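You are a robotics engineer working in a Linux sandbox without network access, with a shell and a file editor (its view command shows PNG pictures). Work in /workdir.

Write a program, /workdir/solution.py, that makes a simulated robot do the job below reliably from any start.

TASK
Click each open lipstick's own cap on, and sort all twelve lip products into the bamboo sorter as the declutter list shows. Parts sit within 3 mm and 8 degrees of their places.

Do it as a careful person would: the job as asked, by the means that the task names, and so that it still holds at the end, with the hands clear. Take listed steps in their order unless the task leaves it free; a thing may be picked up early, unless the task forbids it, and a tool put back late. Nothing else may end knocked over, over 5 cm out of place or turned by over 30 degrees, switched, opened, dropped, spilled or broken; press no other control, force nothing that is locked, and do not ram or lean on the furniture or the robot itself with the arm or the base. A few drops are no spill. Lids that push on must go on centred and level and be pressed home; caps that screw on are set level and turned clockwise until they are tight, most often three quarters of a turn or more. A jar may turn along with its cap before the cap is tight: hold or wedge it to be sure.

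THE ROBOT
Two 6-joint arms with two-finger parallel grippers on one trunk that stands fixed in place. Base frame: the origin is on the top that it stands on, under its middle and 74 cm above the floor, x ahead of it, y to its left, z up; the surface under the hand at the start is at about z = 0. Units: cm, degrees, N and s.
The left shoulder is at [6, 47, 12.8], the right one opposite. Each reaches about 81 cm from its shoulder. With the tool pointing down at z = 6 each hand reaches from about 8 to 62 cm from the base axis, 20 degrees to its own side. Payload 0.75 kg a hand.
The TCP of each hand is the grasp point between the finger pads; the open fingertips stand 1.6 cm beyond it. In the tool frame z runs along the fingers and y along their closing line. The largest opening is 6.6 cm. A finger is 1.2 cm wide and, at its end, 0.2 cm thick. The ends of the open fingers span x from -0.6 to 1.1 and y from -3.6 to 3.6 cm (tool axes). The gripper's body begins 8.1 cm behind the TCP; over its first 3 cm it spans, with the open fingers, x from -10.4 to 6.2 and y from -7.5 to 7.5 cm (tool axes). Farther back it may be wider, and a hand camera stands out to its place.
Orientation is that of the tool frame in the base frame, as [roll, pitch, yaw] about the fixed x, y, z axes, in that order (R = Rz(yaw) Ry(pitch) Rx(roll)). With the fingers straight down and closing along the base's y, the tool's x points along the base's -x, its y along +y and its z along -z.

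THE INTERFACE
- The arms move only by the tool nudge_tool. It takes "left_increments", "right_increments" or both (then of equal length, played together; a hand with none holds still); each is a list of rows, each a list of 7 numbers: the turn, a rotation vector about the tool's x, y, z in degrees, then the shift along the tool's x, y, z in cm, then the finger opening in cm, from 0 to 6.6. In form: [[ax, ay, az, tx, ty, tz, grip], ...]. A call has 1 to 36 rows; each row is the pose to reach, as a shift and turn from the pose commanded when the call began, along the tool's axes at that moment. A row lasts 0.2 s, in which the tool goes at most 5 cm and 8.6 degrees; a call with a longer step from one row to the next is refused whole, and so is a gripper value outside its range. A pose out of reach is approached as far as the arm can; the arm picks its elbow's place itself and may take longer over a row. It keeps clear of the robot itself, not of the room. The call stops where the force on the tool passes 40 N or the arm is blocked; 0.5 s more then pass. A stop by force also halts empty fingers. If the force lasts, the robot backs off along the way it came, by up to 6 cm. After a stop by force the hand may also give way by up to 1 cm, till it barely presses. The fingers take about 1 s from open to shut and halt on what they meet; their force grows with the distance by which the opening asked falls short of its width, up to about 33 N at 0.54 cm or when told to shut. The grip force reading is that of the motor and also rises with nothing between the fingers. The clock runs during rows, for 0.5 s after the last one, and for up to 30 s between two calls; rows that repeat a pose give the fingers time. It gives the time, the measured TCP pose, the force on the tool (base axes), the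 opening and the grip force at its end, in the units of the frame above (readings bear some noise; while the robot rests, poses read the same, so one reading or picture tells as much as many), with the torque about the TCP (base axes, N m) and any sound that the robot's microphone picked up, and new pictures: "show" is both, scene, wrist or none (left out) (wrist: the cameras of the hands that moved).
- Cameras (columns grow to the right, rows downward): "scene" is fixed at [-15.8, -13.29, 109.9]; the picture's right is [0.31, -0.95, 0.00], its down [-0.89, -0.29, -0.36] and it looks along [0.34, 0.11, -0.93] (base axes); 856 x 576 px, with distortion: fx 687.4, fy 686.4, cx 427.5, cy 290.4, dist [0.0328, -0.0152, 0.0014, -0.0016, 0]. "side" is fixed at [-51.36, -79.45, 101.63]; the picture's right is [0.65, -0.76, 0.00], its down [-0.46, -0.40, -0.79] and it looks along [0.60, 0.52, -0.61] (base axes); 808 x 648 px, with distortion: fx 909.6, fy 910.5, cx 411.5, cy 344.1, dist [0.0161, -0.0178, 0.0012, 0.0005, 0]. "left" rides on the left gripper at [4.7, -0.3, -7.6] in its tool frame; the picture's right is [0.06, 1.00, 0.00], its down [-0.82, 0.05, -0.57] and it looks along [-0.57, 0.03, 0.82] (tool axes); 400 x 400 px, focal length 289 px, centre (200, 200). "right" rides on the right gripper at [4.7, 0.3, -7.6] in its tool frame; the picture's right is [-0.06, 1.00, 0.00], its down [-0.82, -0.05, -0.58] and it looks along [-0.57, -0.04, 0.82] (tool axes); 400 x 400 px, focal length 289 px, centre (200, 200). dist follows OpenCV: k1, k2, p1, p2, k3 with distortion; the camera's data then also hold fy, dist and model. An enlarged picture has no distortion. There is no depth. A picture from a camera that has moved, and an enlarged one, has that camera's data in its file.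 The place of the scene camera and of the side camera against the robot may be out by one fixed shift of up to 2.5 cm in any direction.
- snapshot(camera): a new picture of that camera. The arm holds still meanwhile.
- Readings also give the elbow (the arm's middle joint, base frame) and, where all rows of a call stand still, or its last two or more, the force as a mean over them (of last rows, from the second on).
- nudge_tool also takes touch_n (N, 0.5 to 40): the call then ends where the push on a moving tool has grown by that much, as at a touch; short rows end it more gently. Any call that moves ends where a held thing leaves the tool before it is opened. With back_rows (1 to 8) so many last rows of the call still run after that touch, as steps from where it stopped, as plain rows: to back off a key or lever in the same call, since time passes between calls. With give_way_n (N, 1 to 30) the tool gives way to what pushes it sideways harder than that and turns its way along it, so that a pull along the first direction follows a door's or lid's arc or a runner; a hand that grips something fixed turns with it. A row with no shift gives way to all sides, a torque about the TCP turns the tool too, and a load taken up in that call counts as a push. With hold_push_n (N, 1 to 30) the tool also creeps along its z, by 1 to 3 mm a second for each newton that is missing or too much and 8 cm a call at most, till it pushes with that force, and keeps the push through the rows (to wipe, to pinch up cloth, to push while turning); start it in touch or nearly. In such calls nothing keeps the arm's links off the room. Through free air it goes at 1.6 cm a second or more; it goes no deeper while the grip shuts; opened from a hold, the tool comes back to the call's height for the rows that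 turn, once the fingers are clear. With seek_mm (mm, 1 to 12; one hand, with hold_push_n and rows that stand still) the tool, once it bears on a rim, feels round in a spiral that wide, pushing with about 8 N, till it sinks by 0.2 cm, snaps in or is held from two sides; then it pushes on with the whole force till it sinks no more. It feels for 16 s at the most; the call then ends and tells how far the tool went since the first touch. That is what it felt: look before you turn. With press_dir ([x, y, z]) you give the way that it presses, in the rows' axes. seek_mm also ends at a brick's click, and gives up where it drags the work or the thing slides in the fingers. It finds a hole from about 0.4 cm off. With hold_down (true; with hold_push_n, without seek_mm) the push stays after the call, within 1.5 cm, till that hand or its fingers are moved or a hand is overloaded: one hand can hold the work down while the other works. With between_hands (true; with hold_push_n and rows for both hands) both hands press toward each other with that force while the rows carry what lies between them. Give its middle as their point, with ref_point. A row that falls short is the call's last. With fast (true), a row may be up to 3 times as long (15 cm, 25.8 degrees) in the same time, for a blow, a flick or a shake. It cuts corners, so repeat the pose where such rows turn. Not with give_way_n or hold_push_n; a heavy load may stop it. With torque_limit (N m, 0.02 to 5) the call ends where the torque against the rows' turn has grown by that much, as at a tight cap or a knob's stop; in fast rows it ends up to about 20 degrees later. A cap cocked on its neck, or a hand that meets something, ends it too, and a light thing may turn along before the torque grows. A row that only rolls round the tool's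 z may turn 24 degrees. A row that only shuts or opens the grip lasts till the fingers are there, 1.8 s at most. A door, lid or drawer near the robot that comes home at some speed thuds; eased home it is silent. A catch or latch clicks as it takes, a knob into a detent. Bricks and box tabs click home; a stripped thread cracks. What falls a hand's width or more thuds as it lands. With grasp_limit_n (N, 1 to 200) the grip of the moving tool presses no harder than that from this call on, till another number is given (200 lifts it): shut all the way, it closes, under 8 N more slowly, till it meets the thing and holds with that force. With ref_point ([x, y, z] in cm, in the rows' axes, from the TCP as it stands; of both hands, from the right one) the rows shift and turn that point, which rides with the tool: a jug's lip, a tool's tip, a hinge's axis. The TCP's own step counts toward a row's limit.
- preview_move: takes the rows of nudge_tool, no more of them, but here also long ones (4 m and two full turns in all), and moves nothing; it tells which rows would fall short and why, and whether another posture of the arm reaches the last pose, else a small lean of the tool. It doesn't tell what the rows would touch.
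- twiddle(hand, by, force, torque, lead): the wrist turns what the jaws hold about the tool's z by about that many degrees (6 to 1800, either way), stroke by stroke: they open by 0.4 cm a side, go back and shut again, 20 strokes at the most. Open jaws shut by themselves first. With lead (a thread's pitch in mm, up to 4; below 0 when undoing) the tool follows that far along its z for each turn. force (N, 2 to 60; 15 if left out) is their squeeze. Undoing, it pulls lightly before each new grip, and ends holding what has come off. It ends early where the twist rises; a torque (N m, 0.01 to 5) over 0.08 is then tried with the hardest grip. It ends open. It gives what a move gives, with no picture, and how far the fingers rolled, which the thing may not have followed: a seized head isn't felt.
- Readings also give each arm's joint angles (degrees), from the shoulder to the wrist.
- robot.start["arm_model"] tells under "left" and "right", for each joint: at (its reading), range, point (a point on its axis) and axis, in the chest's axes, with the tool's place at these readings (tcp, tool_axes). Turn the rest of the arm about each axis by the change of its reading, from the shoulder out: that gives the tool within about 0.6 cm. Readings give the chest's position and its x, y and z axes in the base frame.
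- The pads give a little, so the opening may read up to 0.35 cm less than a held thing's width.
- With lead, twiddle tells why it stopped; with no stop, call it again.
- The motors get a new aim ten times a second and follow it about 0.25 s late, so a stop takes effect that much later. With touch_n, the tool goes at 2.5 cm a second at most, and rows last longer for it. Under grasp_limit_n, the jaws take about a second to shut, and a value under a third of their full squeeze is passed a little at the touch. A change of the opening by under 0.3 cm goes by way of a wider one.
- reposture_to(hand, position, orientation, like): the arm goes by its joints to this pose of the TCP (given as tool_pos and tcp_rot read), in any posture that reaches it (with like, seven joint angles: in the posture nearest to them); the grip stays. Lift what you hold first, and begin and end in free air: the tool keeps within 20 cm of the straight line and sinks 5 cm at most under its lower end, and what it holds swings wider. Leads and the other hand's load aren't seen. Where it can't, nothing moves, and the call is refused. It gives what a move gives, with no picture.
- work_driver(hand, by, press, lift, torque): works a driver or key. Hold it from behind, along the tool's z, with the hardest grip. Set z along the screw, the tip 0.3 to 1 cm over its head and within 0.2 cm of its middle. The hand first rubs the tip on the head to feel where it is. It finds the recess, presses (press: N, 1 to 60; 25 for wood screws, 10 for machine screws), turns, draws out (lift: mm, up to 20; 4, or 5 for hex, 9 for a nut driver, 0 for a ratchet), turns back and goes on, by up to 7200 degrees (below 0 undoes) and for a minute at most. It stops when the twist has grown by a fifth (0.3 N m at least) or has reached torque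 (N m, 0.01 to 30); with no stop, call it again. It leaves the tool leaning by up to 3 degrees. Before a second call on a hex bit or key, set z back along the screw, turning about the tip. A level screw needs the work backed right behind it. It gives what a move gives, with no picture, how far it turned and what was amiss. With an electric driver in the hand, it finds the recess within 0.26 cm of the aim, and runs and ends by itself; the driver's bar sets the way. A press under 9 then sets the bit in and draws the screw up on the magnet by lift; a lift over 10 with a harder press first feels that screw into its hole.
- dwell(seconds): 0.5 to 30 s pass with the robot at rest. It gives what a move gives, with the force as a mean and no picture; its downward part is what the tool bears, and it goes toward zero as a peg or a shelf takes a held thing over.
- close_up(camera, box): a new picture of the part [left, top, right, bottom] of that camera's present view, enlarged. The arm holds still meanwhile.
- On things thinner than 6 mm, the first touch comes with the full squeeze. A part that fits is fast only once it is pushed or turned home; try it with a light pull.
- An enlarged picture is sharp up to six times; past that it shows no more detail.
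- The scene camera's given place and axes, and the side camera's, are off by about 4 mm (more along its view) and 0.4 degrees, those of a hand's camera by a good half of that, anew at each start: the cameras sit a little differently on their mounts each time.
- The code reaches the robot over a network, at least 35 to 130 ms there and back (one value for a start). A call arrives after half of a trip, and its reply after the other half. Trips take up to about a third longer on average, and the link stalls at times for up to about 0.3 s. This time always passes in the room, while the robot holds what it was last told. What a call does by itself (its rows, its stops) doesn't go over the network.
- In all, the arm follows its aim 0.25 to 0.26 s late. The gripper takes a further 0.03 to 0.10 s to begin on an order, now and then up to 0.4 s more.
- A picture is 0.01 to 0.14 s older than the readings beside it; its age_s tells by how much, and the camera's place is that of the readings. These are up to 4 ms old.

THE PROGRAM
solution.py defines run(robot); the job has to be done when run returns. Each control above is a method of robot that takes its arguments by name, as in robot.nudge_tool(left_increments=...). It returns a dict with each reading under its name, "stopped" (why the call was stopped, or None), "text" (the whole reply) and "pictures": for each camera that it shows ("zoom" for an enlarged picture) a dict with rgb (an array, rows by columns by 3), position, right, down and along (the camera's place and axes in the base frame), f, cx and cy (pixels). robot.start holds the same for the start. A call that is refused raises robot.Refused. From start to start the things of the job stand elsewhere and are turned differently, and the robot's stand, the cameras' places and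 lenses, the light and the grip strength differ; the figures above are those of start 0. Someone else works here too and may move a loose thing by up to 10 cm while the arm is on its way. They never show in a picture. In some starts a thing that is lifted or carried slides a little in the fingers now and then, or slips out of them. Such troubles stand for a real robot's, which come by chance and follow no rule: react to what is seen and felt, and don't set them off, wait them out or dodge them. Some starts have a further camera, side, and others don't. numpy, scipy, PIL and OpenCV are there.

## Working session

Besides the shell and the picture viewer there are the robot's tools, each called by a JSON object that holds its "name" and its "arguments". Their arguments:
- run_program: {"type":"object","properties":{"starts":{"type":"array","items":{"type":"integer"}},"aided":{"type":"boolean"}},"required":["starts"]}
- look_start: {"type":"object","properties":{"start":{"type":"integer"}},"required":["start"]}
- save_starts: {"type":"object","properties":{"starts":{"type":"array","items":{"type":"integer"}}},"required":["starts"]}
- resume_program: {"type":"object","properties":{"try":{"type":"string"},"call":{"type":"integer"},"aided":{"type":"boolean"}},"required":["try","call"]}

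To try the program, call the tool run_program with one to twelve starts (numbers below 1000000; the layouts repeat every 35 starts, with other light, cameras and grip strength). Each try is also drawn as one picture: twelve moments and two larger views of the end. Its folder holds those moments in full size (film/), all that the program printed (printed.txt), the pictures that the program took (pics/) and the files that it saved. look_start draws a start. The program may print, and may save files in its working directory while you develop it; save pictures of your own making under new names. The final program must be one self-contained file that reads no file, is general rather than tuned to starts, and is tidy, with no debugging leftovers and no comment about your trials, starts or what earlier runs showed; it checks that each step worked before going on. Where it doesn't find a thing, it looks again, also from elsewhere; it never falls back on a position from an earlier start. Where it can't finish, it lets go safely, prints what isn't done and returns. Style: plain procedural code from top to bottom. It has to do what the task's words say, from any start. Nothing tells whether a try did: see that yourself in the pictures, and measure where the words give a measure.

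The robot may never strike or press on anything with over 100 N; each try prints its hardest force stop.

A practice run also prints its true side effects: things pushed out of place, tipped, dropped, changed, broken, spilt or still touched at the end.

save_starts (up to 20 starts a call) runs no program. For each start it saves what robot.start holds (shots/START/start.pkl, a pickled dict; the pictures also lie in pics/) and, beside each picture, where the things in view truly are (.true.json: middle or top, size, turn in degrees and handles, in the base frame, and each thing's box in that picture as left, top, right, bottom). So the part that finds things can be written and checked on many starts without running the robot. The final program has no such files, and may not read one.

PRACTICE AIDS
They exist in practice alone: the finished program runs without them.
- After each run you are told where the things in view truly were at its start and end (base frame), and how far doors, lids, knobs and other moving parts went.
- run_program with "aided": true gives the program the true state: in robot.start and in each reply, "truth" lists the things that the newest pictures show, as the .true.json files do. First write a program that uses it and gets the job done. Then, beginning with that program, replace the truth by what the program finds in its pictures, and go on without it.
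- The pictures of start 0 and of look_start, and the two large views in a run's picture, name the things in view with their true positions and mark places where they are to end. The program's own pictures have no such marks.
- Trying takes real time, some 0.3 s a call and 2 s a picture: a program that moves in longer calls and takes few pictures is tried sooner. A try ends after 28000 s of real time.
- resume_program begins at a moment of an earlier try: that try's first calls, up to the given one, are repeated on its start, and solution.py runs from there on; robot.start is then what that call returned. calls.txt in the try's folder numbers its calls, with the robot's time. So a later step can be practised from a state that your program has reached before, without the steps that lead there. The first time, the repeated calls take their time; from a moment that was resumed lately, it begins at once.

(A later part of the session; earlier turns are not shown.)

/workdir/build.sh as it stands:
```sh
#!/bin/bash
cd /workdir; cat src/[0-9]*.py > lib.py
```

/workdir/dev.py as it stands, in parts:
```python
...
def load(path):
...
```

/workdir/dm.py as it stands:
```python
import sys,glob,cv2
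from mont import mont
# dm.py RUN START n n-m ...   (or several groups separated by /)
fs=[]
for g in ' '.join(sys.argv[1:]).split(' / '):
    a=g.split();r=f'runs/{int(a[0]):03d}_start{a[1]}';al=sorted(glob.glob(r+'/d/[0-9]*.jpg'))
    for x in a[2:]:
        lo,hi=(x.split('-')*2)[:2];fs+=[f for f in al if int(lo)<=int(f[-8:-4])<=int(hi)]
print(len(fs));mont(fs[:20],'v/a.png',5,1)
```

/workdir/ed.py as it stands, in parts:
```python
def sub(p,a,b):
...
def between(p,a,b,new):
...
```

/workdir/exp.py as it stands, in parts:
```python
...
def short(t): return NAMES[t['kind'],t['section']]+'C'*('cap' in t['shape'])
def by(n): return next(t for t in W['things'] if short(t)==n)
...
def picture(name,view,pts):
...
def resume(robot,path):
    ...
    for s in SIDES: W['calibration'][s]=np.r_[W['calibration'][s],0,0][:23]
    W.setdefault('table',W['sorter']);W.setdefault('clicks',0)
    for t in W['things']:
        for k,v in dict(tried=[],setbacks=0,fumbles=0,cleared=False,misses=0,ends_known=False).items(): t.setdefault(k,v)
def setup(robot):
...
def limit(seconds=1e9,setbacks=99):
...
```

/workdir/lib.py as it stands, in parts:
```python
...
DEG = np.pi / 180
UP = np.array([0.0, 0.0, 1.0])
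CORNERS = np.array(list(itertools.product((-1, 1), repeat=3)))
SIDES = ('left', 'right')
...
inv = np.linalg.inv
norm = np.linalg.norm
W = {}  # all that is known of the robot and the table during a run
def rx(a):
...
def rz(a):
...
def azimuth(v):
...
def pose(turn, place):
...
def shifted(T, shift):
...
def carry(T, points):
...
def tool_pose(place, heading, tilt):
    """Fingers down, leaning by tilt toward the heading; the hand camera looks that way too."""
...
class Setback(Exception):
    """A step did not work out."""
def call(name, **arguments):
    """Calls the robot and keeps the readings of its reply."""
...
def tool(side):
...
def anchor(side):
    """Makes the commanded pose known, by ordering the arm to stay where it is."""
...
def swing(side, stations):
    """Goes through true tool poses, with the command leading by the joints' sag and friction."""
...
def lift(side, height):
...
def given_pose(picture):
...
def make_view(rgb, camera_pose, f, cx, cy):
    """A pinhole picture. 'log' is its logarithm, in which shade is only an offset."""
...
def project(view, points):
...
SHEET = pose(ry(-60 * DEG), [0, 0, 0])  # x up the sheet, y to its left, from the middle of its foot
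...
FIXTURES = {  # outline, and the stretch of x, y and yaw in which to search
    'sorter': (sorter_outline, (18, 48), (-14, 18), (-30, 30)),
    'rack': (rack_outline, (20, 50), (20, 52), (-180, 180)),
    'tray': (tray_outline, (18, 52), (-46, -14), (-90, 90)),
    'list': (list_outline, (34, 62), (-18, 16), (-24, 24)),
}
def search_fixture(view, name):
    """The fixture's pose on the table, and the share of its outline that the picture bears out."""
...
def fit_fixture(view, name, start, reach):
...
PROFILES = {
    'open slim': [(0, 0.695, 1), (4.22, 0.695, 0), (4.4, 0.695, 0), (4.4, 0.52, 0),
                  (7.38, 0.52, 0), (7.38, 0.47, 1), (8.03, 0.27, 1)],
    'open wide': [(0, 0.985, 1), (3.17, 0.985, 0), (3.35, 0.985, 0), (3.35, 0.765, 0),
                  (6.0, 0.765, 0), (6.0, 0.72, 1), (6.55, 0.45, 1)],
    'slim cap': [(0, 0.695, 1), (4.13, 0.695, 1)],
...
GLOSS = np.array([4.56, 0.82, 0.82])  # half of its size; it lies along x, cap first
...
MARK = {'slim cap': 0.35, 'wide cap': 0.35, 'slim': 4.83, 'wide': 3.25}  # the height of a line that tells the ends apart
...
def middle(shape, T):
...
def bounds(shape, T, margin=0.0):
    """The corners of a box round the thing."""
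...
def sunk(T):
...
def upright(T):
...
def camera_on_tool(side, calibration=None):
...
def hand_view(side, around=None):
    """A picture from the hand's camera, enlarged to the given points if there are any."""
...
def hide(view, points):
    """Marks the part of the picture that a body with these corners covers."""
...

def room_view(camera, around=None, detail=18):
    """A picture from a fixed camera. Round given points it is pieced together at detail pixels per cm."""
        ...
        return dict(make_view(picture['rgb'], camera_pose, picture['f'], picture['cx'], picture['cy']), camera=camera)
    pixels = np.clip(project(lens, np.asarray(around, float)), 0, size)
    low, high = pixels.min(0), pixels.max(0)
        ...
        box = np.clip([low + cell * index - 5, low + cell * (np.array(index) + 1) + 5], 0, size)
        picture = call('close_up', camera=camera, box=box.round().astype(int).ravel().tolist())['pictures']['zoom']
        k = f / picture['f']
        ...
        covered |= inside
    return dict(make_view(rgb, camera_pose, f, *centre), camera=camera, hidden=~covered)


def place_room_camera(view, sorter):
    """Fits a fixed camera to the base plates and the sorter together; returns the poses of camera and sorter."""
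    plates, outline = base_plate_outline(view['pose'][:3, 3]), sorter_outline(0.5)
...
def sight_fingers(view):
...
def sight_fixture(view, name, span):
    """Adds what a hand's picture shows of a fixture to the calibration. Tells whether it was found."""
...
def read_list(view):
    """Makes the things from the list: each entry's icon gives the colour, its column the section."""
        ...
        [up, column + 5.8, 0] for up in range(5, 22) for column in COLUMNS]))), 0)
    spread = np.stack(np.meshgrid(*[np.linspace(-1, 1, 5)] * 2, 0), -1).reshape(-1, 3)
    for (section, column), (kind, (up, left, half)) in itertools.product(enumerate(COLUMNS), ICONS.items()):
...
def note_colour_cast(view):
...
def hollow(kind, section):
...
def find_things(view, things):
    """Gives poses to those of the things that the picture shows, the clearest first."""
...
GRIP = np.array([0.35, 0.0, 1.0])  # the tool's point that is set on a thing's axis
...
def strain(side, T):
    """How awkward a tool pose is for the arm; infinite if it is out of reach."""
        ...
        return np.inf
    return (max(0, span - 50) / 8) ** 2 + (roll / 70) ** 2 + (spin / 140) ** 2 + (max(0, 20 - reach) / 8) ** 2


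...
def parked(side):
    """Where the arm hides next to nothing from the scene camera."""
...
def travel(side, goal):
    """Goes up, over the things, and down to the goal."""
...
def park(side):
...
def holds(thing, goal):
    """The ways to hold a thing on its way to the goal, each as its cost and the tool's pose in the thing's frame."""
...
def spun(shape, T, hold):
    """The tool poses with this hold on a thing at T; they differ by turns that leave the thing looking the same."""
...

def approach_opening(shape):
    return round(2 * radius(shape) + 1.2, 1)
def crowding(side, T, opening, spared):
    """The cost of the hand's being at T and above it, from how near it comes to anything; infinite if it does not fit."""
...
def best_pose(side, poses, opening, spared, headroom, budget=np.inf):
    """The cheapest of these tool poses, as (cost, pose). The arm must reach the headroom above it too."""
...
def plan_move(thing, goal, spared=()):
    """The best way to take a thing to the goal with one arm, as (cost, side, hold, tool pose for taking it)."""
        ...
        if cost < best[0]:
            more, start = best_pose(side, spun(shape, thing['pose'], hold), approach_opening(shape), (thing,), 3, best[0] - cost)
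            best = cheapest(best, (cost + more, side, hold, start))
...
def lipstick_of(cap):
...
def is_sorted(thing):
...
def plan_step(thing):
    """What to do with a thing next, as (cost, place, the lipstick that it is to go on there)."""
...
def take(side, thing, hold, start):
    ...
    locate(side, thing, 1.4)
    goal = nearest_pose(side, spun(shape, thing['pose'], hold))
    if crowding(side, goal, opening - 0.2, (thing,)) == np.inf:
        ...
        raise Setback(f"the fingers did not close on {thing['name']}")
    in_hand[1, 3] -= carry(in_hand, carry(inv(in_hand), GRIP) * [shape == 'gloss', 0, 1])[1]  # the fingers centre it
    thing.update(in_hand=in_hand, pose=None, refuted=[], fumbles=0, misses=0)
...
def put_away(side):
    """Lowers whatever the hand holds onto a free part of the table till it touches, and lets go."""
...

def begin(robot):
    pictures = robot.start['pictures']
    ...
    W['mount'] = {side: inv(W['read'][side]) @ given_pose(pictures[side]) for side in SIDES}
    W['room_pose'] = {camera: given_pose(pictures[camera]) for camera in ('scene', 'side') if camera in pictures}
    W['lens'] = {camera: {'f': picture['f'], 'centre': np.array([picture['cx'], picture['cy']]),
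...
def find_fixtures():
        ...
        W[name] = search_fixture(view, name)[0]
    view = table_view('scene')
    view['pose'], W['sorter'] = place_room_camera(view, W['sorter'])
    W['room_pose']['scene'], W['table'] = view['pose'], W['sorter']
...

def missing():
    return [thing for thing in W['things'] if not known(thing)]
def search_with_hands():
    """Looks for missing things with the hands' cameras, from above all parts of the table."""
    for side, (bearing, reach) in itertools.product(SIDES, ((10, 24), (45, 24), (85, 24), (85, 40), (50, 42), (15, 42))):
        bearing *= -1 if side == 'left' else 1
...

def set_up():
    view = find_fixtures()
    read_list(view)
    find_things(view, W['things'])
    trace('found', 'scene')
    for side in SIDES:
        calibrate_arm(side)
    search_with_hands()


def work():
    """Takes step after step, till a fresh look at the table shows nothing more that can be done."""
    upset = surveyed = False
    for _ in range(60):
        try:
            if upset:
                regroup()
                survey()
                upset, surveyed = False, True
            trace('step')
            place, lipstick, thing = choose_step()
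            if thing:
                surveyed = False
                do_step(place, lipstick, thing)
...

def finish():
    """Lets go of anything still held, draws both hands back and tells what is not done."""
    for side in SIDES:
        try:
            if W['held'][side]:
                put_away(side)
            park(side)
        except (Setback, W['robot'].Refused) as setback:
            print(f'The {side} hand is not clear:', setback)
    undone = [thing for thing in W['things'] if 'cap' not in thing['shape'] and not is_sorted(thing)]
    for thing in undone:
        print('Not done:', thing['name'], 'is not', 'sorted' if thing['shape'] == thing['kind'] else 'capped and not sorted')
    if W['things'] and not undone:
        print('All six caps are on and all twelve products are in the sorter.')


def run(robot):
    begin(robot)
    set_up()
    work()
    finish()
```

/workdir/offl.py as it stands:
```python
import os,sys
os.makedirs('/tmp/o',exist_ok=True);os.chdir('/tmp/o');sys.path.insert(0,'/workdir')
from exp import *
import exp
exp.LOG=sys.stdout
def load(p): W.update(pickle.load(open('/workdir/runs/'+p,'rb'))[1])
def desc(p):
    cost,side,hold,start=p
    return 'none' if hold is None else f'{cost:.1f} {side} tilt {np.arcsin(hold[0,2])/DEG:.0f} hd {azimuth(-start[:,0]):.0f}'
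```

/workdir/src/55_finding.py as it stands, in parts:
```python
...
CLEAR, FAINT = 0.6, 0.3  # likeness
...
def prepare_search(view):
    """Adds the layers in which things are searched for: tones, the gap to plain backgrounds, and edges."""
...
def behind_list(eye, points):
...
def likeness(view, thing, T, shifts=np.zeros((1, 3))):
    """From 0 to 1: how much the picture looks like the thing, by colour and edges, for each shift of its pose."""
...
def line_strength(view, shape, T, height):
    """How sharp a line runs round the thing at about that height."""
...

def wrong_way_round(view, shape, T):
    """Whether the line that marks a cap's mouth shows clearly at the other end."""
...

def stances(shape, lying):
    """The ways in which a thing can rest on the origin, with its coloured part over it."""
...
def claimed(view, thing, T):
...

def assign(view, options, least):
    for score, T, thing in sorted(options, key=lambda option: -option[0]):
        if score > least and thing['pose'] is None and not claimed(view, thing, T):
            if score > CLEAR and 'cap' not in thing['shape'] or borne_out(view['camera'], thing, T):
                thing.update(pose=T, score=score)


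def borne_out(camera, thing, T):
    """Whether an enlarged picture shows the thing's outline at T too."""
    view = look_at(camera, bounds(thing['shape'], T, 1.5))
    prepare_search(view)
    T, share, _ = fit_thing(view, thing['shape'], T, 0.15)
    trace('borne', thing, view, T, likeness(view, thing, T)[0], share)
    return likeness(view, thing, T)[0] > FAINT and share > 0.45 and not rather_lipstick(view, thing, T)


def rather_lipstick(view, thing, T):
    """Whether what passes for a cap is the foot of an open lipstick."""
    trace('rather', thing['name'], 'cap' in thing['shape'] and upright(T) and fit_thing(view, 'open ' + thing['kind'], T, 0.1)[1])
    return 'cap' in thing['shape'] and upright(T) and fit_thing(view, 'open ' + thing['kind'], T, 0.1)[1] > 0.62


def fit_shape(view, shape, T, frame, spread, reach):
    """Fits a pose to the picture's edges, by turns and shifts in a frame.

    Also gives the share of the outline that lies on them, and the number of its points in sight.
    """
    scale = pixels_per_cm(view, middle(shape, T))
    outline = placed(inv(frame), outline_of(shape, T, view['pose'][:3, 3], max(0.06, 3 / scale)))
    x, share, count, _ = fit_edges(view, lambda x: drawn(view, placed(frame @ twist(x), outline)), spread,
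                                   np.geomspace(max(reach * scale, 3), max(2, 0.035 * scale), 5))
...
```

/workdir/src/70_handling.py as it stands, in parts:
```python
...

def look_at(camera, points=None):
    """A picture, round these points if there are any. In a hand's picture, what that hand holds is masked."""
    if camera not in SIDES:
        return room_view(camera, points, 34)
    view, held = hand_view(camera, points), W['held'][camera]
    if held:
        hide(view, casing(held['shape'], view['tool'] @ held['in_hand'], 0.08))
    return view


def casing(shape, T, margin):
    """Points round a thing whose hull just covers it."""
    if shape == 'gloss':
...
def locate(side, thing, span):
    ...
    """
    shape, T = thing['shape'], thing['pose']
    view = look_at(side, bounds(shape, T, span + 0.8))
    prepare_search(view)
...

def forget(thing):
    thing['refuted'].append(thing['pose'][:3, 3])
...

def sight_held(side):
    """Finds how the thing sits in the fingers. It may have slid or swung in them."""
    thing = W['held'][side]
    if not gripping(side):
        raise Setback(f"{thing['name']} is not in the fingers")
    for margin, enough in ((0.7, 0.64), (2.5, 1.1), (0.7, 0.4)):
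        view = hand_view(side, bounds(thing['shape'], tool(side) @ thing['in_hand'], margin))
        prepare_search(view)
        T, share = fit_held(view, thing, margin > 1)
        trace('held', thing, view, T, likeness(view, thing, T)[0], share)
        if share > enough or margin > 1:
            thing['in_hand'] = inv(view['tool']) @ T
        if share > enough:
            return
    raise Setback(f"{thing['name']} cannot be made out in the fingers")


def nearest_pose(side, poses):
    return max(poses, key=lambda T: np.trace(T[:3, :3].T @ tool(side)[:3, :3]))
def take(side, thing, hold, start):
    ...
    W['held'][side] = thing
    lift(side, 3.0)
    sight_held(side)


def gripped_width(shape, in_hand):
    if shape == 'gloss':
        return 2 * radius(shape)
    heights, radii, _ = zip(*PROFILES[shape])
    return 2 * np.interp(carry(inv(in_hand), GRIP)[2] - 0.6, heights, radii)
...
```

```bash
cd /workdir; export OMP_NUM_THREADS=1 OPENBLAS_NUM_THREADS=1; python3 - <<'E'
from ed import *
between('src/55_finding.py','def wrong_way_round(','def stances(','''def righted(view, shape, T):
    """T, or for a lying thing T turned end over end, if the line that marks its ends shows clearly at the other one."""
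    if shape not in MARK or upright(T):
        return T
    length = PROFILES[shape][-1][0]
    right, wrong = (line_strength(view, shape, T, height) for height in (MARK[shape], length - MARK[shape]))
    trace('mark', right, wrong)
    return T @ pose(rx(np.pi), length * UP) if wrong > 2 * right + 0.03 else T


''')
between('src/55_finding.py','def assign(','def rather_lipstick(','''def assign(view, options, least):
    """Takes the likeliest options that do not clash. Faint ones and caps must hold up in an enlarged picture."""
    for score, T, thing in sorted(options, key=lambda option: -option[0]):
        if score <= least or thing['pose'] is not None or claimed(view, thing, T):
            continue
        if score < CLEAR or 'cap' in thing['shape'] or not upright(T):
            closer = look_at(view['camera'], bounds(thing['shape'], T, 1.8))
            resemblance, share, T = refit(closer, thing, T, 1.0)
            trace('borne', thing, closer, T, resemblance, share)
            if resemblance < FAINT or share < 0.45 or rather_lipstick(closer, thing, T):
                continue
            T = righted(closer, thing['shape'], T)
        thing.update(pose=T, score=score)


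def refit(view, thing, T, span):
    """The thing's best pose within span of T, after its likeness there and the share of its outline on edges."""
    prepare_search(view)
    shape, centre, starts = thing['shape'], middle(thing['shape'], T), []
    steps = np.linspace(-span, span, 21 if span > 0.9 else 9)
    shifts = np.stack(np.meshgrid(steps, steps, 0), -1).reshape(-1, 3) * (0.2 if sunk(T) and view['camera'] == 'scene' else 1)
    for yaw in (0, -5, 5, 180, 175, 185) if shape == 'gloss' else (0,) if upright(T) else (0, -8, 8, -16, 16):
        turned = pose(rz(yaw * DEG), centre) @ pose(np.eye(3), -centre) @ T
        scores = likeness(view, thing, turned, shifts) * (1 - 0.1 * (norm(shifts, axis=1) / span) ** 2)
        starts.append((scores.max(), shifted(turned, shifts[scores.argmax()])))
    fits = [fit_thing(view, shape, start, 0.15) for start in [T] + [start for _, start in sorted(starts, key=lambda item: -item[0])[:3]]]
    return max(((likeness(view, thing, T)[0], share, T) for T, share, _ in fits), key=lambda fit: fit[0] + fit[1])


''')
sub('src/55_finding.py'," * (0.2 if sunk(T) and view['camera'] == 'scene' else 1)","")
between('src/70_handling.py','def look_at(','def casing(','''def look_at(camera, points=None):
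    """A picture, round these points if there are any. The list is masked if it is in the way, and so is a hand's load."""
    view = hand_view(camera, points) if camera in SIDES else room_view(camera, points, 34)
    held = W['held'].get(camera)
    if held:
        hide(view, casing(held['shape'], view['tool'] @ held['in_hand'], 0.08))
    if camera not in SIDES and behind_list(view['pose'][:3, 3], np.mean(points, 0)):
        hide(view, carry(W['list'] @ SHEET, CORNERS * [15.1, 21.2, 0] + [14.85, 0, 0]))
    return view


''')
between('src/70_handling.py',"    shape, T = thing['shape'], thing['pose']\n    view = look_at(side","def forget(",'''    view = look_at(side, bounds(thing['shape'], thing['pose'], span + 0.8))
    score, share, T = refit(view, thing, thing['pose'], span)
    trace('locate', thing, view, T, score, share)
    mistaken = span > 1 and rather_lipstick(view, thing, T)
    if mistaken:
        lipstick_of(thing)['pose'] = T
    if mistaken or not (score > FAINT and share > 0.4 or share > (0.52 if span < 1 else 0.7)):
        forget(thing)
        raise Setback(f"{thing['name']} is not where it was")
    thing['pose'] = righted(view, thing['shape'], T)
    if thing['pose'] is not T:
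        raise Setback(f"{thing['name']} lies the other way round")


''')
between('src/70_handling.py','def sight_held(','def nearest_pose(','''def sight_held(side):
    """Finds how the thing sits in the fingers, and returns the picture. It may have slid or swung in them."""
    thing = W['held'][side]
    if not gripping(side):
        raise Setback(f"{thing['name']} is not in the fingers")
    for margin, enough in ((0.7, 0.64), (2.5, 1.1), (0.7, 0.4)):
        view = hand_view(side, bounds(thing['shape'], tool(side) @ thing['in_hand'], margin))
        prepare_search(view)
        T, share = fit_held(view, thing, margin > 1)
        trace('held', thing, view, T, likeness(view, thing, T)[0], share)
        if share > enough or margin > 1:
            thing['in_hand'] = inv(view['tool']) @ T
        if share > enough:
            return view
    raise Setback(f"{thing['name']} cannot be made out in the fingers")


''')
sub('src/70_handling.py','''    lift(side, 3.0)
    sight_held(side)
''','''    lift(side, 3.0)
    view = sight_held(side)
    T = view['tool'] @ thing['in_hand']
    turned = righted(view, shape, T)
    if turned is not T:
        thing['in_hand'] = inv(view['tool']) @ turned
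        raise Setback(f"{thing['name']} is held by its other end")
''')
sub('exp.py',",ends_known=False","")
E
./build.sh; python3 -c "import lib"; ls shots/10 pics | head; python3 dm.py 28 33 19 60 61 65; cp v/a.png v/b.png; cat > /tmp/t.py <<'E'
import sys;sys.path.insert(0,'/workdir')
from t_plan import *
layout(10)
for k in FIXTURES: print(k,W[k][:2,3],azimuth(W[k][:,0]))
for t in W['things']: print(short(t),t['pose'][:3,3],round(azimuth(t['pose'][:,0])))
d=pickle.load(open('/workdir/shots/10/start.pkl','rb'));cv2.imwrite('/workdir/v/a.png',cv2.resize(d['pictures']['scene']['rgb'],None,fx=2,fy=2,interpolation=cv2.INTER_CUBIC)[:,:,::-1])
E
python3 /tmp/t.py
```

```text
pics:

shots/10:
pics
start.pkl
4
sorter [29.31 -1.9 ] 0.010506041714575344
rack [29.91 30.56] -1.6725126206520944
tray [ 30.78 -35.5 ] 0.19357680949825265
list [45.94 -3.08] 2.282547810449568
wine [35.1 28.2  0.7] -92
wineC [44.2 29.6  0. ] -90
toffee [16.8 12.4  0. ] 95
toffeeC [46.5 24.3  0. ] -100
lemon [ 36.4 -31.3   0.4] 18
aqua [ 19.  -47.4   0. ] -82
sand [35.3 37.4  0.7] -92
sandC [38.3 25.   0. ] -46
magenta [11.  32.4  0. ] -176
magentaC [39.7  34.92 -0.  ] 0
blueberry [  8.9 -19.2   0. ] -71
ruby [ 28.5 -47.9   0. ] -174
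tangerine [30.  32.9  0.7] -92
tangerineC [26.4 40.7  0. ] -78
grape [41.2 15.4  0. ] -39
grapeC [17.34 24.96 -0.  ] 0
lime [ 24.8 -37.    0.4] -179
amber [ 49.  -43.6   0. ] 31
```

View /workdir/v/a.png

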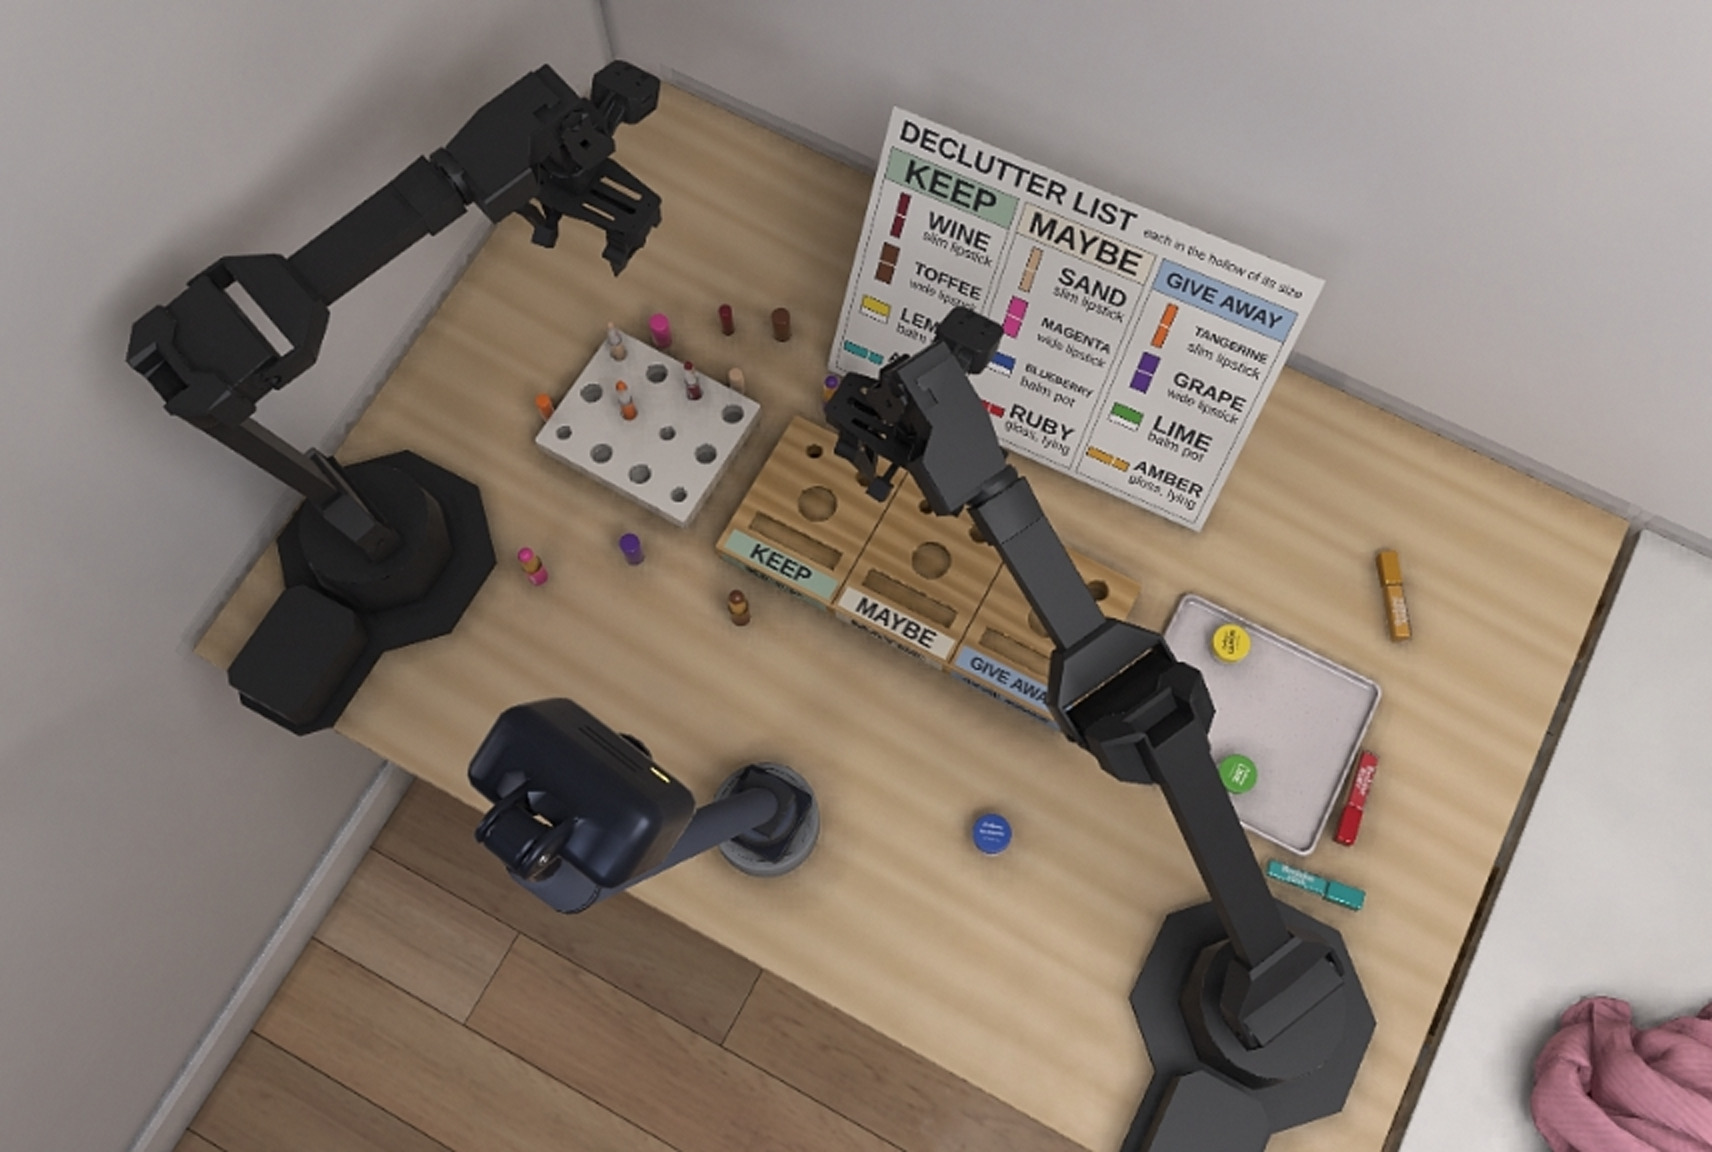

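View /workdir/v/b.png

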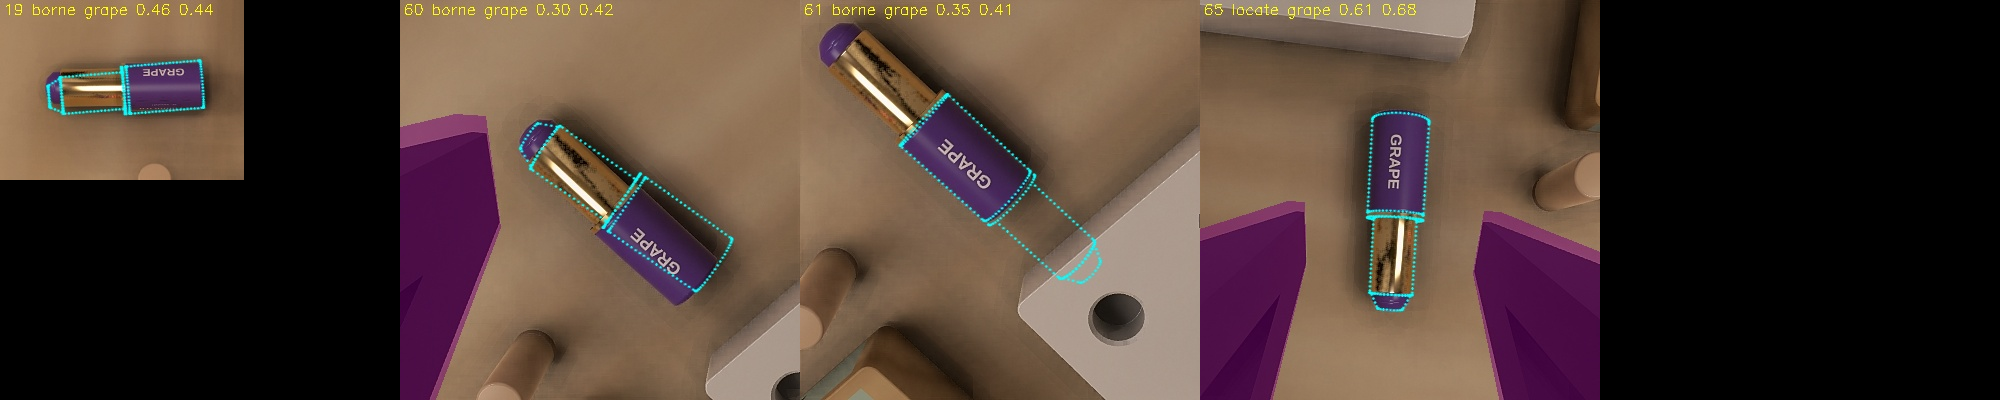

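```bash
cd /workdir; export OMP_NUM_THREADS=1 OPENBLAS_NUM_THREADS=1; cat > /tmp/t.py <<'E'
import sys;sys.path.insert(0,'/workdir')
from t_plan import *
layout(10);t=by('aqua')
for lean in (0,10,-10,18,-18,25,-25):
  res=[]
  for cost,hold in holds(t,hollow('gloss',0)):
    p=carry(hold,GRIP);L=pose(np.eye(3),p)@pose(rx(lean*DEG),0)@pose(np.eye(3),-p)
    for T in spun('gloss',t['pose'],L@hold):
        c=strain('right',T)+crowding('right',T,2.8,(t,))
        res.append((cost+c,strain('right',T),round(np.arctan2(hold[0,2],-hold[2,2])/DEG),p,T))
  res.sort(key=lambda r:(r[0],r[1]))
  print('lean',lean)
  for r in res[:3]: print('  ',f'{r[0]:.1f}',r[2],r[3],why('right',r[4],t))
E
python3 /tmp/t.py
```

```text
lean 0
   inf -24 [3.3  0.   1.69] st 0.1/0.1 q [-40. -12. 151.  18.  61.  30.] th 2.9 gr 0.9 fu 0.4 cr inf
   inf -24 [2.2  0.   1.69] st 0.2/0.2 q [-38. -14. 153.  19.  60.  32.] th 2.9 gr 0.8 fu -0.1 cr inf
   inf -24 [1.   0.   1.69] st 0.2/0.2 q [-35. -15. 154.  20.  60.  34.] th 2.6 gr 0.5 fu -0.4 cr inf
lean 10
   7.6 30 [-2.    0.    1.72] st 1.1/1.0 q [ -34.   -6.  147.   17.   67. -140.] th 2.2 gr 0.6 fu 0.8 cr 3.3
   7.9 37 [-2.    0.    1.74] st 1.2/1.1 q [ -38.   -1.  146.   19.   71. -145.] th 2.3 gr 0.6 fu 1.1 cr 2.0
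   7.9 30 [-3.3   0.    1.72] st 1.1/1.0 q [ -36.   -5.  146.   16.   68. -142.] th 2.5 gr 0.6 fu 1.3 cr 0.8
lean -10
   8.7 -24 [3.3  0.   1.69] st 0.1/0.1 q [-34.  -7. 147.  13.  64.  42.] th 2.4 gr 0.6 fu 1.3 cr 1.1
   9.5 -12 [3.3  0.   1.61] st 0.2/0.2 q [-24. -14. 150.   6.  59.  55.] th 2.3 gr 0.6 fu 0.7 cr 3.8
   9.6 -24 [2.2  0.   1.69] st 0.1/0.1 q [-31.  -8. 148.  14.  64.  44.] th 2.2 gr 0.6 fu 0.8 cr 3.4
lean 18
   3.9 22 [-0.8   0.    1.68] st 0.8/0.8 q [ -21.   -7.  147.   12.   67. -123.] th 1.7 gr 0.4 fu 1.0 cr 2.1
   3.9 22 [-2.    0.    1.68] st 0.8/0.8 q [ -24.   -6.  146.   10.   67. -125.] th 1.9 gr 0.4 fu 1.3 cr 0.9
   4.1 12 [-0.8   0.    1.61] st 0.6/0.6 q [ -12.  -11.  149.    6.   63. -112.] th 1.7 gr 0.4 fu 0.8 cr 3.1
lean -18
   5.1 -12 [-0.8   0.    1.61] st 0.3/0.3 q [-10. -11. 149.   7.  63.  70.] th 1.7 gr 0.4 fu 0.7 cr 3.8
   5.3 -12 [1.   0.   1.61] st 0.2/0.2 q [-14. -10. 148.   5.  63.  66.] th 1.8 gr 0.4 fu 0.9 cr 2.6
   5.5 -12 [2.2  0.   1.61] st 0.2/0.2 q [-17.  -9. 147.   4.  63.  64.] th 1.8 gr 0.4 fu 1.2 cr 1.3
lean 25
   1.9 12 [-0.8   0.    1.61] st 0.6/0.6 q [ -10.   -5.  145.    4.   68. -108.] th 1.3 gr 0.2 fu 1.3 cr 1.0
   1.9 0 [-0.8  0.   1.5] st 0.5/0.5 q [  1.  -7. 146.  -3.  65. -95.] th 1.4 gr 0.2 fu 1.2 cr 1.4
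   2.6 0 [-2.   0.   1.5] st 0.5/0.5 q [ -2.  -7. 146.  -5.  65. -97.] th 1.4 gr 0.2 fu 1.4 cr 0.9
lean -25
   3.2 0 [1.  0.  1.5] st 0.4/0.4 q [ -1.  -7. 146.  -4.  65.  83.] th 1.4 gr 0.2 fu 1.3 cr 1.4
   3.5 0 [-0.8  0.   1.5] st 0.4/0.4 q [  3.  -7. 147.  -2.  66.  87.] th 1.4 gr 0.2 fu 1.1 cr 3.1
   3.5 -12 [-0.8   0.    1.61] st 0.3/0.3 q [ -8.  -5. 146.   5.  67.  73.] th 1.2 gr 0.2 fu 1.1 cr 2.3
```

```bash
cd /workdir; export OMP_NUM_THREADS=1 OPENBLAS_NUM_THREADS=1; cat runs/027*/log.txt | grep fixture | awk '{k=$3; if(!(k in m)||$4<m[k])m[k]=$4; if($4>M[k])M[k]=$4} END{for(k in m)print k,m[k],M[k]}'; for r in runs/027* runs/028*; do grep calibration $r/log.txt | awk '{f[$3]=$4} END{printf "%s %s; ", f["left"], f["right"]}'; done; echo; grep calibration runs/028_start11/log.txt | cut -c1-200; python3 - <<'E'
import re
# where the simulated time goes
L=open('/workdir/runs/027_start1/calls.txt').read().splitlines();print(L[:3],L[300:306])
E
```

```text
list 0.59 0.81
sorter 0.79 0.97
rack 0.72 0.88
tray 0.72 0.88
9 7; 9 7; 9 7; 9 7; 9 7; 9 7; 9 7; 9 7; 
[24|215] calibration left 1 [-0.3  -0.28  0.43 -1.52 -2.02 -0.23 -0.   -0.14  0.28 -0.02 -0.07 -0.   -0.03  0.06 -0.01 -0.02  0.1  -0.12 -0.14  0.12 -0.   -0.43 -0.02]
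[26|222] calibration left 2 [ 0.06 -0.73  0.69 -2.09 -2.38  0.24 -0.    0.11  0.18  0.11  0.16 -0.    0.01  0.06 -0.01 -0.03  0.11 -0.13 -0.13  0.07 -0.   -0.18 -0.17]
[28|230] calibration left 3 [-0.02 -0.39  0.44 -1.83 -2.37  0.02  0.    0.26  0.1   0.04 -0.21  0.    0.07  0.03 -0.02 -0.04  0.12 -0.12 -0.26  0.18 -0.   -0.38 -0.24]
[30|237] calibration left 4 [ 0.21 -0.55  0.34 -2.01 -2.39  0.3  -0.    0.37  0.18  0.33 -0.31  0.    0.06  0.   -0.02 -0.04  0.12 -0.12 -0.33  0.17 -0.01 -0.19 -0.37]
[32|243] calibration left 5 [ 0.51  0.22 -0.12 -1.97 -2.2   0.55  0.    0.12  0.07  0.26 -0.25  0.    0.03 -0.02 -0.03 -0.04  0.12 -0.12 -0.62  0.19 -0.   -0.28 -0.46]
[34|252] calibration left 6 [ 0.54  0.2  -0.13 -1.99 -2.2   0.6   0.    0.14  0.05  0.26 -0.24 -0.    0.06 -0.02 -0.03 -0.04  0.12 -0.12 -0.65  0.18 -0.   -0.28 -0.43]
[36|259] calibration left 7 [ 0.55  0.26 -0.01 -1.95 -2.23  0.62 -0.    0.06 -0.02  0.24 -0.18 -0.    0.1  -0.01 -0.02 -0.03  0.13 -0.12 -0.66  0.14 -0.   -0.35 -0.42]
[38|267] calibration left 8 [ 0.49  0.55 -0.09 -1.89 -2.26  0.55 -0.   -0.07  0.01  0.18 -0.23  0.    0.16  0.01 -0.02 -0.03  0.15 -0.1  -0.67  0.16 -0.01 -0.52 -0.45]
[40|274] calibration left 9 [ 0.49  0.69 -0.21 -1.82 -2.26  0.53 -0.   -0.11  0.04  0.07 -0.25 -0.    0.2   0.   -0.02 -0.03  0.15 -0.09 -0.72  0.17 -0.01 -0.59 -0.42]
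[43|293] calibration right 1 [-0.52 -0.03  0.04  0.47  0.24  1.29 -0.   -0.01  0.01 -0.    0.   -0.    0.02 -0.1  -0.19 -0.05 -0.19 -0.24 -0.01  0.01  0.   -0.03 -0.05]
[45|300] calibration right 2 [-0.6  -0.06  0.12  0.6   0.36  1.16  0.   -0.22  0.04 -0.02 -0.14 -0.    0.06 -0.19 -0.23 -0.04 -0.18 -0.26  0.02  0.06  0.   -0.11  0.08]
[47|309] calibration right 3 [-0.15  0.05  0.27  0.08  0.17  1.76 -0.   -0.4   0.04 -0.02 -0.14  0.    0.17 -0.15 -0.22 -0.05 -0.15 -0.25  0.07  0.03 -0.    0.06  0.27]
[49|315] calibration right 4 [-0.07  0.35  0.05  0.06  0.32  1.82  0.   -0.4   0.01 -0.23 -0.61 -0.    0.1  -0.15 -0.22 -0.05 -0.17 -0.24  0.09  0.   -0.01  0.23  0.24]
[51|320] calibration right 5 [-0.1   0.4  -0.08  0.42  0.46  1.78  0.   -0.43  0.04 -0.27 -0.24  0.    0.01 -0.1  -0.22 -0.07 -0.19 -0.25  0.26 -0.09 -0.   -0.02 -0.06]
[53|328] calibration right 6 [-0.12  0.49 -0.16  0.45  0.54  1.73 -0.   -0.45  0.04 -0.25 -0.23 -0.   -0.02 -0.16 -0.23 -0.06 -0.19 -0.26  0.26 -0.09 -0.   -0.03 -0.08]
[55|335] calibration right 7 [-0.13  0.68 -0.31  0.51  0.57  1.69 -0.   -0.51  0.13 -0.29  0.13 -0.   -0.02 -0.16 -0.23 -0.07 -0.19 -0.26  0.28 -0.11 -0.01  0.01 -0.21]
['1 1.0 s reposture_to', '2 2.4 s nudge_tool', '3 3.3 s reposture_to'] ['301 521.8 s close_up', '302 530.2 s nudge_tool', '303 531.5 s nudge_tool', '304 531.6 s close_up', '305 532.2 s close_up', '306 534.1 s nudge_tool']
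```

```bash
cd /workdir; export OMP_NUM_THREADS=1 OPENBLAS_NUM_THREADS=1; python3 - <<'E'
from ed import *
sub('src/55_finding.py',"share < 0.45 or rather","share < 0.48 or rather")
sub('src/60_planning.py','''def approach_opening(''','''def grasps(shape, T, hold):
    """The tool poses for taking a thing at T. A gloss can be taken with the hand leaning aside; the fingers square it."""
    pivot = pose(np.eye(3), carry(hold, GRIP))
    return [grasp for lean in ((0, 18, -18) if shape == 'gloss' else (0,))
            for grasp in spun(shape, T, pivot @ pose(rx(lean * DEG), 0) @ inv(pivot) @ hold)]


def approach_opening(''')
sub('src/60_planning.py',"best_pose(side, spun(shape, thing['pose'], hold), approach","best_pose(side, grasps(shape, thing['pose'], hold), approach")
sub('src/60_planning.py',"""    return (max(0, span - 50) / 8) ** 2 + (roll / 70) ** 2 + (spin / 140) ** 2 + (max(0, 20 - reach) / 8) ** 2
""","""    return norm([max(0, span - 50) / 8, max(0, 20 - reach) / 8, roll / 70, spin / 140, T[2, 1] / 0.13]) ** 2
""")
sub('src/70_handling.py',"nearest_pose(side, spun(shape","nearest_pose(side, grasps(shape")
sub('src/70_handling.py',"""    in_hand[1, 3] -= carry(""","""    if shape == 'gloss':  # the fingers square it
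        in_hand = in_hand @ pose(np.eye(3), GLOSS * UP) @ pose(rx(np.arctan(in_hand[1, 2] / in_hand[1, 1])), 0) @ pose(np.eye(3), -GLOSS * UP)
    in_hand[1, 3] -= carry(""")
between('src/80_job.py',"    W['room_pose'] = {","def missing(",'''    W['scene_pose'] = given_pose(pictures['scene'])
    W['lens'] = {camera: {'f': picture['f'], 'centre': np.array([picture['cx'], picture['cy']]),
                          'size': np.array(picture['rgb'].shape[1::-1])} for camera, picture in pictures.items()}


def table_view():
    return scene_view([[x, y, z] for x in (-4, 66) for y in (-60, 60) for z in (0, 7)], 16)


def find_fixtures():
    """Finds the sorter, the rack, the tray, the list and the scene camera's true place. Returns a detailed picture."""
    view = scene_view()
    view['pose'], W['sorter'] = place_scene_camera(view, search_fixture(view, 'sorter')[0])
    W['scene_pose'] = view['pose']
    for name in ('rack', 'tray', 'list'):
        W[name] = search_fixture(view, name)[0]
    view = table_view()
    view['pose'], W['sorter'] = place_scene_camera(view, W['sorter'])
    W['scene_pose'], W['table'] = view['pose'], W['sorter']
    check_fixtures(view)
    note_colour_cast(view)
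    return view


def check_fixtures(view):
    for name in FIXTURES:
        T, share = fit_fixture(view, name, W[name], 6)
        if share < 0.5:
            T, share = max((T, share + 0.1), search_fixture(view, name), key=lambda fit: fit[1])
        trace('fixture', name, share, T[:2, 3])
        if share < 0.35:
            raise Setback(f'the {name} cannot be seen')
        W[name] = T


def calibrate_arm(side):
    """Looks at the sorter and the rack from several postures, to learn where hand and camera truly are."""
    sign, found = 1 if side == 'left' else -1, 0
    views = [('sorter', tool_pose(carry(W['sorter'], [u, sign * v, z]), -sign * heading, tilt))
             for u, v, z, heading, tilt in CALIBRATION_VIEWS]
    if side == 'left':
        views += [('rack', tool_pose(W['rack'][:3, 3] + shift, heading, 0)) for heading, shift in RACK_VIEWS]
    W['opening'][side] = 4.0
    for name, T in views:
        if strain(side, T) == np.inf or crowding(side, T, 4.0, ()) > 0:
            continue
        travel(side, T)
        view = hand_view(side)
        if found < 2:
            sight_fingers(view)
            view['pose'] = tool(side) @ camera_on_tool(side)
        found += sight_fixture(view, name, 4 if found else 11)
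        note_colour_cast(dict(view, pose=tool(side) @ camera_on_tool(side)))
    trace('calibration', side, found, W['calibration'][side])
    park(side)
    if found < 3:
        raise Setback(f'the {side} hand does not see the sorter')


''')
sub('src/80_job.py','''def begin(''','''CALIBRATION_VIEWS = ((-3, 14, 18, 80, 5), (-6, 11, 15, 35, 0), (1, 10, 15, 125, -5),  # place over the sorter, heading, tilt
                     (-2, 17, 14, 85, 25), (5, 24, 16, 105, 10), (-9, 13, 20, 10, 0), (-9, -2, 14, 60, 15))
RACK_VIEWS = ((10, (-4, 0, 17)), (-70, (-1, 4, 17)))
SEARCH_VIEWS = ((10, 24), (45, 24), (85, 24), (85, 40), (50, 42), (15, 42))  # bearing and reach from a shoulder


def begin(''')
sub('src/80_job.py',"((10, 24), (45, 24), (85, 24), (85, 40), (50, 42), (15, 42))):","SEARCH_VIEWS):")
between('src/80_job.py',"    view = table_view('scene')\n    for name in FIXTURES","    prepare_search(view)","    view = table_view()\n    check_fixtures(view)\n")
between('src/80_job.py',"def set_up(","    for _ in range(60)",'''def set_up():
    """Gets the arms out of view, finds the fixtures and the things, and calibrates the arms. Tells whether that worked."""
    for attempt in range(3):
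        try:
            for side in SIDES:
                anchor(side)
                swing(side, [shifted(parked(side), -3 * attempt * UP)])
            view = find_fixtures()
            read_list(view)
            find_things(view, W['things'])
            trace('found', 'scene')
            for side in SIDES:
                calibrate_arm(side)
            return True
        except (Setback, W['robot'].Refused) as setback:
            print('Setback:', setback)
    return False


def work():
    """Takes step after step, till a fresh look at the table shows nothing more that can be done."""
    upset, surveyed = bool(missing()), False
''')
between('src/80_job.py',"def finish(",None,'''def finish():
    """Lets go of anything still held, draws both hands back and tells what is not done."""
    for side in SIDES:
        try:
            if W['held'][side]:
                put_away(side)
            park(side)
        except (Setback, W['robot'].Refused) as setback:
            print(f'The {side} hand is not clear:', setback)
    undone = [thing for thing in W['things'] if 'cap' not in thing['shape'] and not is_sorted(thing)]
    for thing in undone:
        print('Not done:', thing['name'], 'is not', 'sorted' if thing['shape'] == thing['kind'] else 'capped and not sorted')
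    if not undone:
        print('All six caps are on and all twelve products are in the sorter.')


def run(robot):
    begin(robot)
    if not set_up():
        print('Not done: nothing is capped or sorted, because the table could not be made out.')
        return
    work()
    finish()
''')
sub('src/55_finding.py',"""    spread = np.stack(np.meshgrid(*[np""","""    W['things'] = []
    spread = np.stack(np.meshgrid(*[np""")
between('src/50_calibration.py',"def room_view(","    pixels = np.clip(project(lens",'''def scene_view(around=None, detail=34):
    """A picture from the scene camera. Round given points it is pieced together at detail pixels per cm."""
    lens = {'pose': W['scene_pose'], **W['lens']['scene']}
    size = lens['size']
    if around is None:
        picture = call('close_up', camera='scene', box=[0, 0, *size.tolist()])['pictures']['zoom']
        return dict(make_view(picture['rgb'], lens['pose'], picture['f'], picture['cx'], picture['cy']), camera='scene')
''')
sub('src/50_calibration.py',"call('close_up', camera=camera, box=box","call('close_up', camera='scene', box=box")
sub('src/50_calibration.py',"make_view(rgb, camera_pose, f, *centre), camera=camera,","make_view(rgb, lens['pose'], f, *centre), camera='scene',")
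sub('src/50_calibration.py','''def place_room_camera(view, sorter):
    """Fits a fixed camera''','''def place_scene_camera(view, sorter):
    """Fits the scene camera''')
sub('src/70_handling.py',"room_view(camera, points, 34)","scene_view(points)")
sub('exp.py',"    W.setdefault('table'","    W.setdefault('scene_pose',W.get('room_pose',{}).get('scene'));W.setdefault('table'")
E
./build.sh; grep -n "room_view\|room_pose\|room_camera" lib.py; cat > /tmp/t.py <<'E'
import sys;sys.path.insert(0,'/workdir')
from t_plan import *
layout(10);t=by('aqua');t0=time.time()
c,place,_=plan_step(t);p=plan_move(t,place);print(c,place[:3,3],p[0],p[1],p[3][2,1],time.time()-t0)
ih=inv(p[3])@t['pose'];print(ih)
ih=ih @ pose(np.eye(3), GLOSS * UP) @ pose(rx(np.arctan(ih[1, 2] / ih[1, 1])), 0) @ pose(np.eye(3), -GLOSS * UP);print(ih,inv(p[2]))
E
python3 /tmp/t.py
```

```text
10.383259329945657 [25.51 10.9   2.35] 10.383259329945657 right 0.3090169943749474 16.952929973602295
[[ 0.93 -0.12 -0.36 -0.91]
 [-0.   -0.95  0.31 -0.52]
 [-0.37 -0.29 -0.88  3.23]
 [ 0.    0.    0.    1.  ]]
[[ 0.93 -0.   -0.37 -0.89]
 [-0.   -1.    0.   -0.27]
 [-0.37  0.   -0.93  3.27]
 [ 0.    0.    0.    1.  ]] [[-0.93 -0.   -0.37 -0.87]
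 [ 0.    1.    0.    0.  ]
 [ 0.37 -0.   -0.93  3.31]
 [ 0.    0.    0.    1.  ]]
```

```bash
cd /workdir
cat > solution.py <<'E'
import sys; sys.path.insert(0,'/workdir')
from exp import *
def run(robot):
    limit(4000,9)
    try: lib.run(robot)
    except Enough: print('enough')
E
cp solution.py stub_full.py
```

```text
(no output)
```

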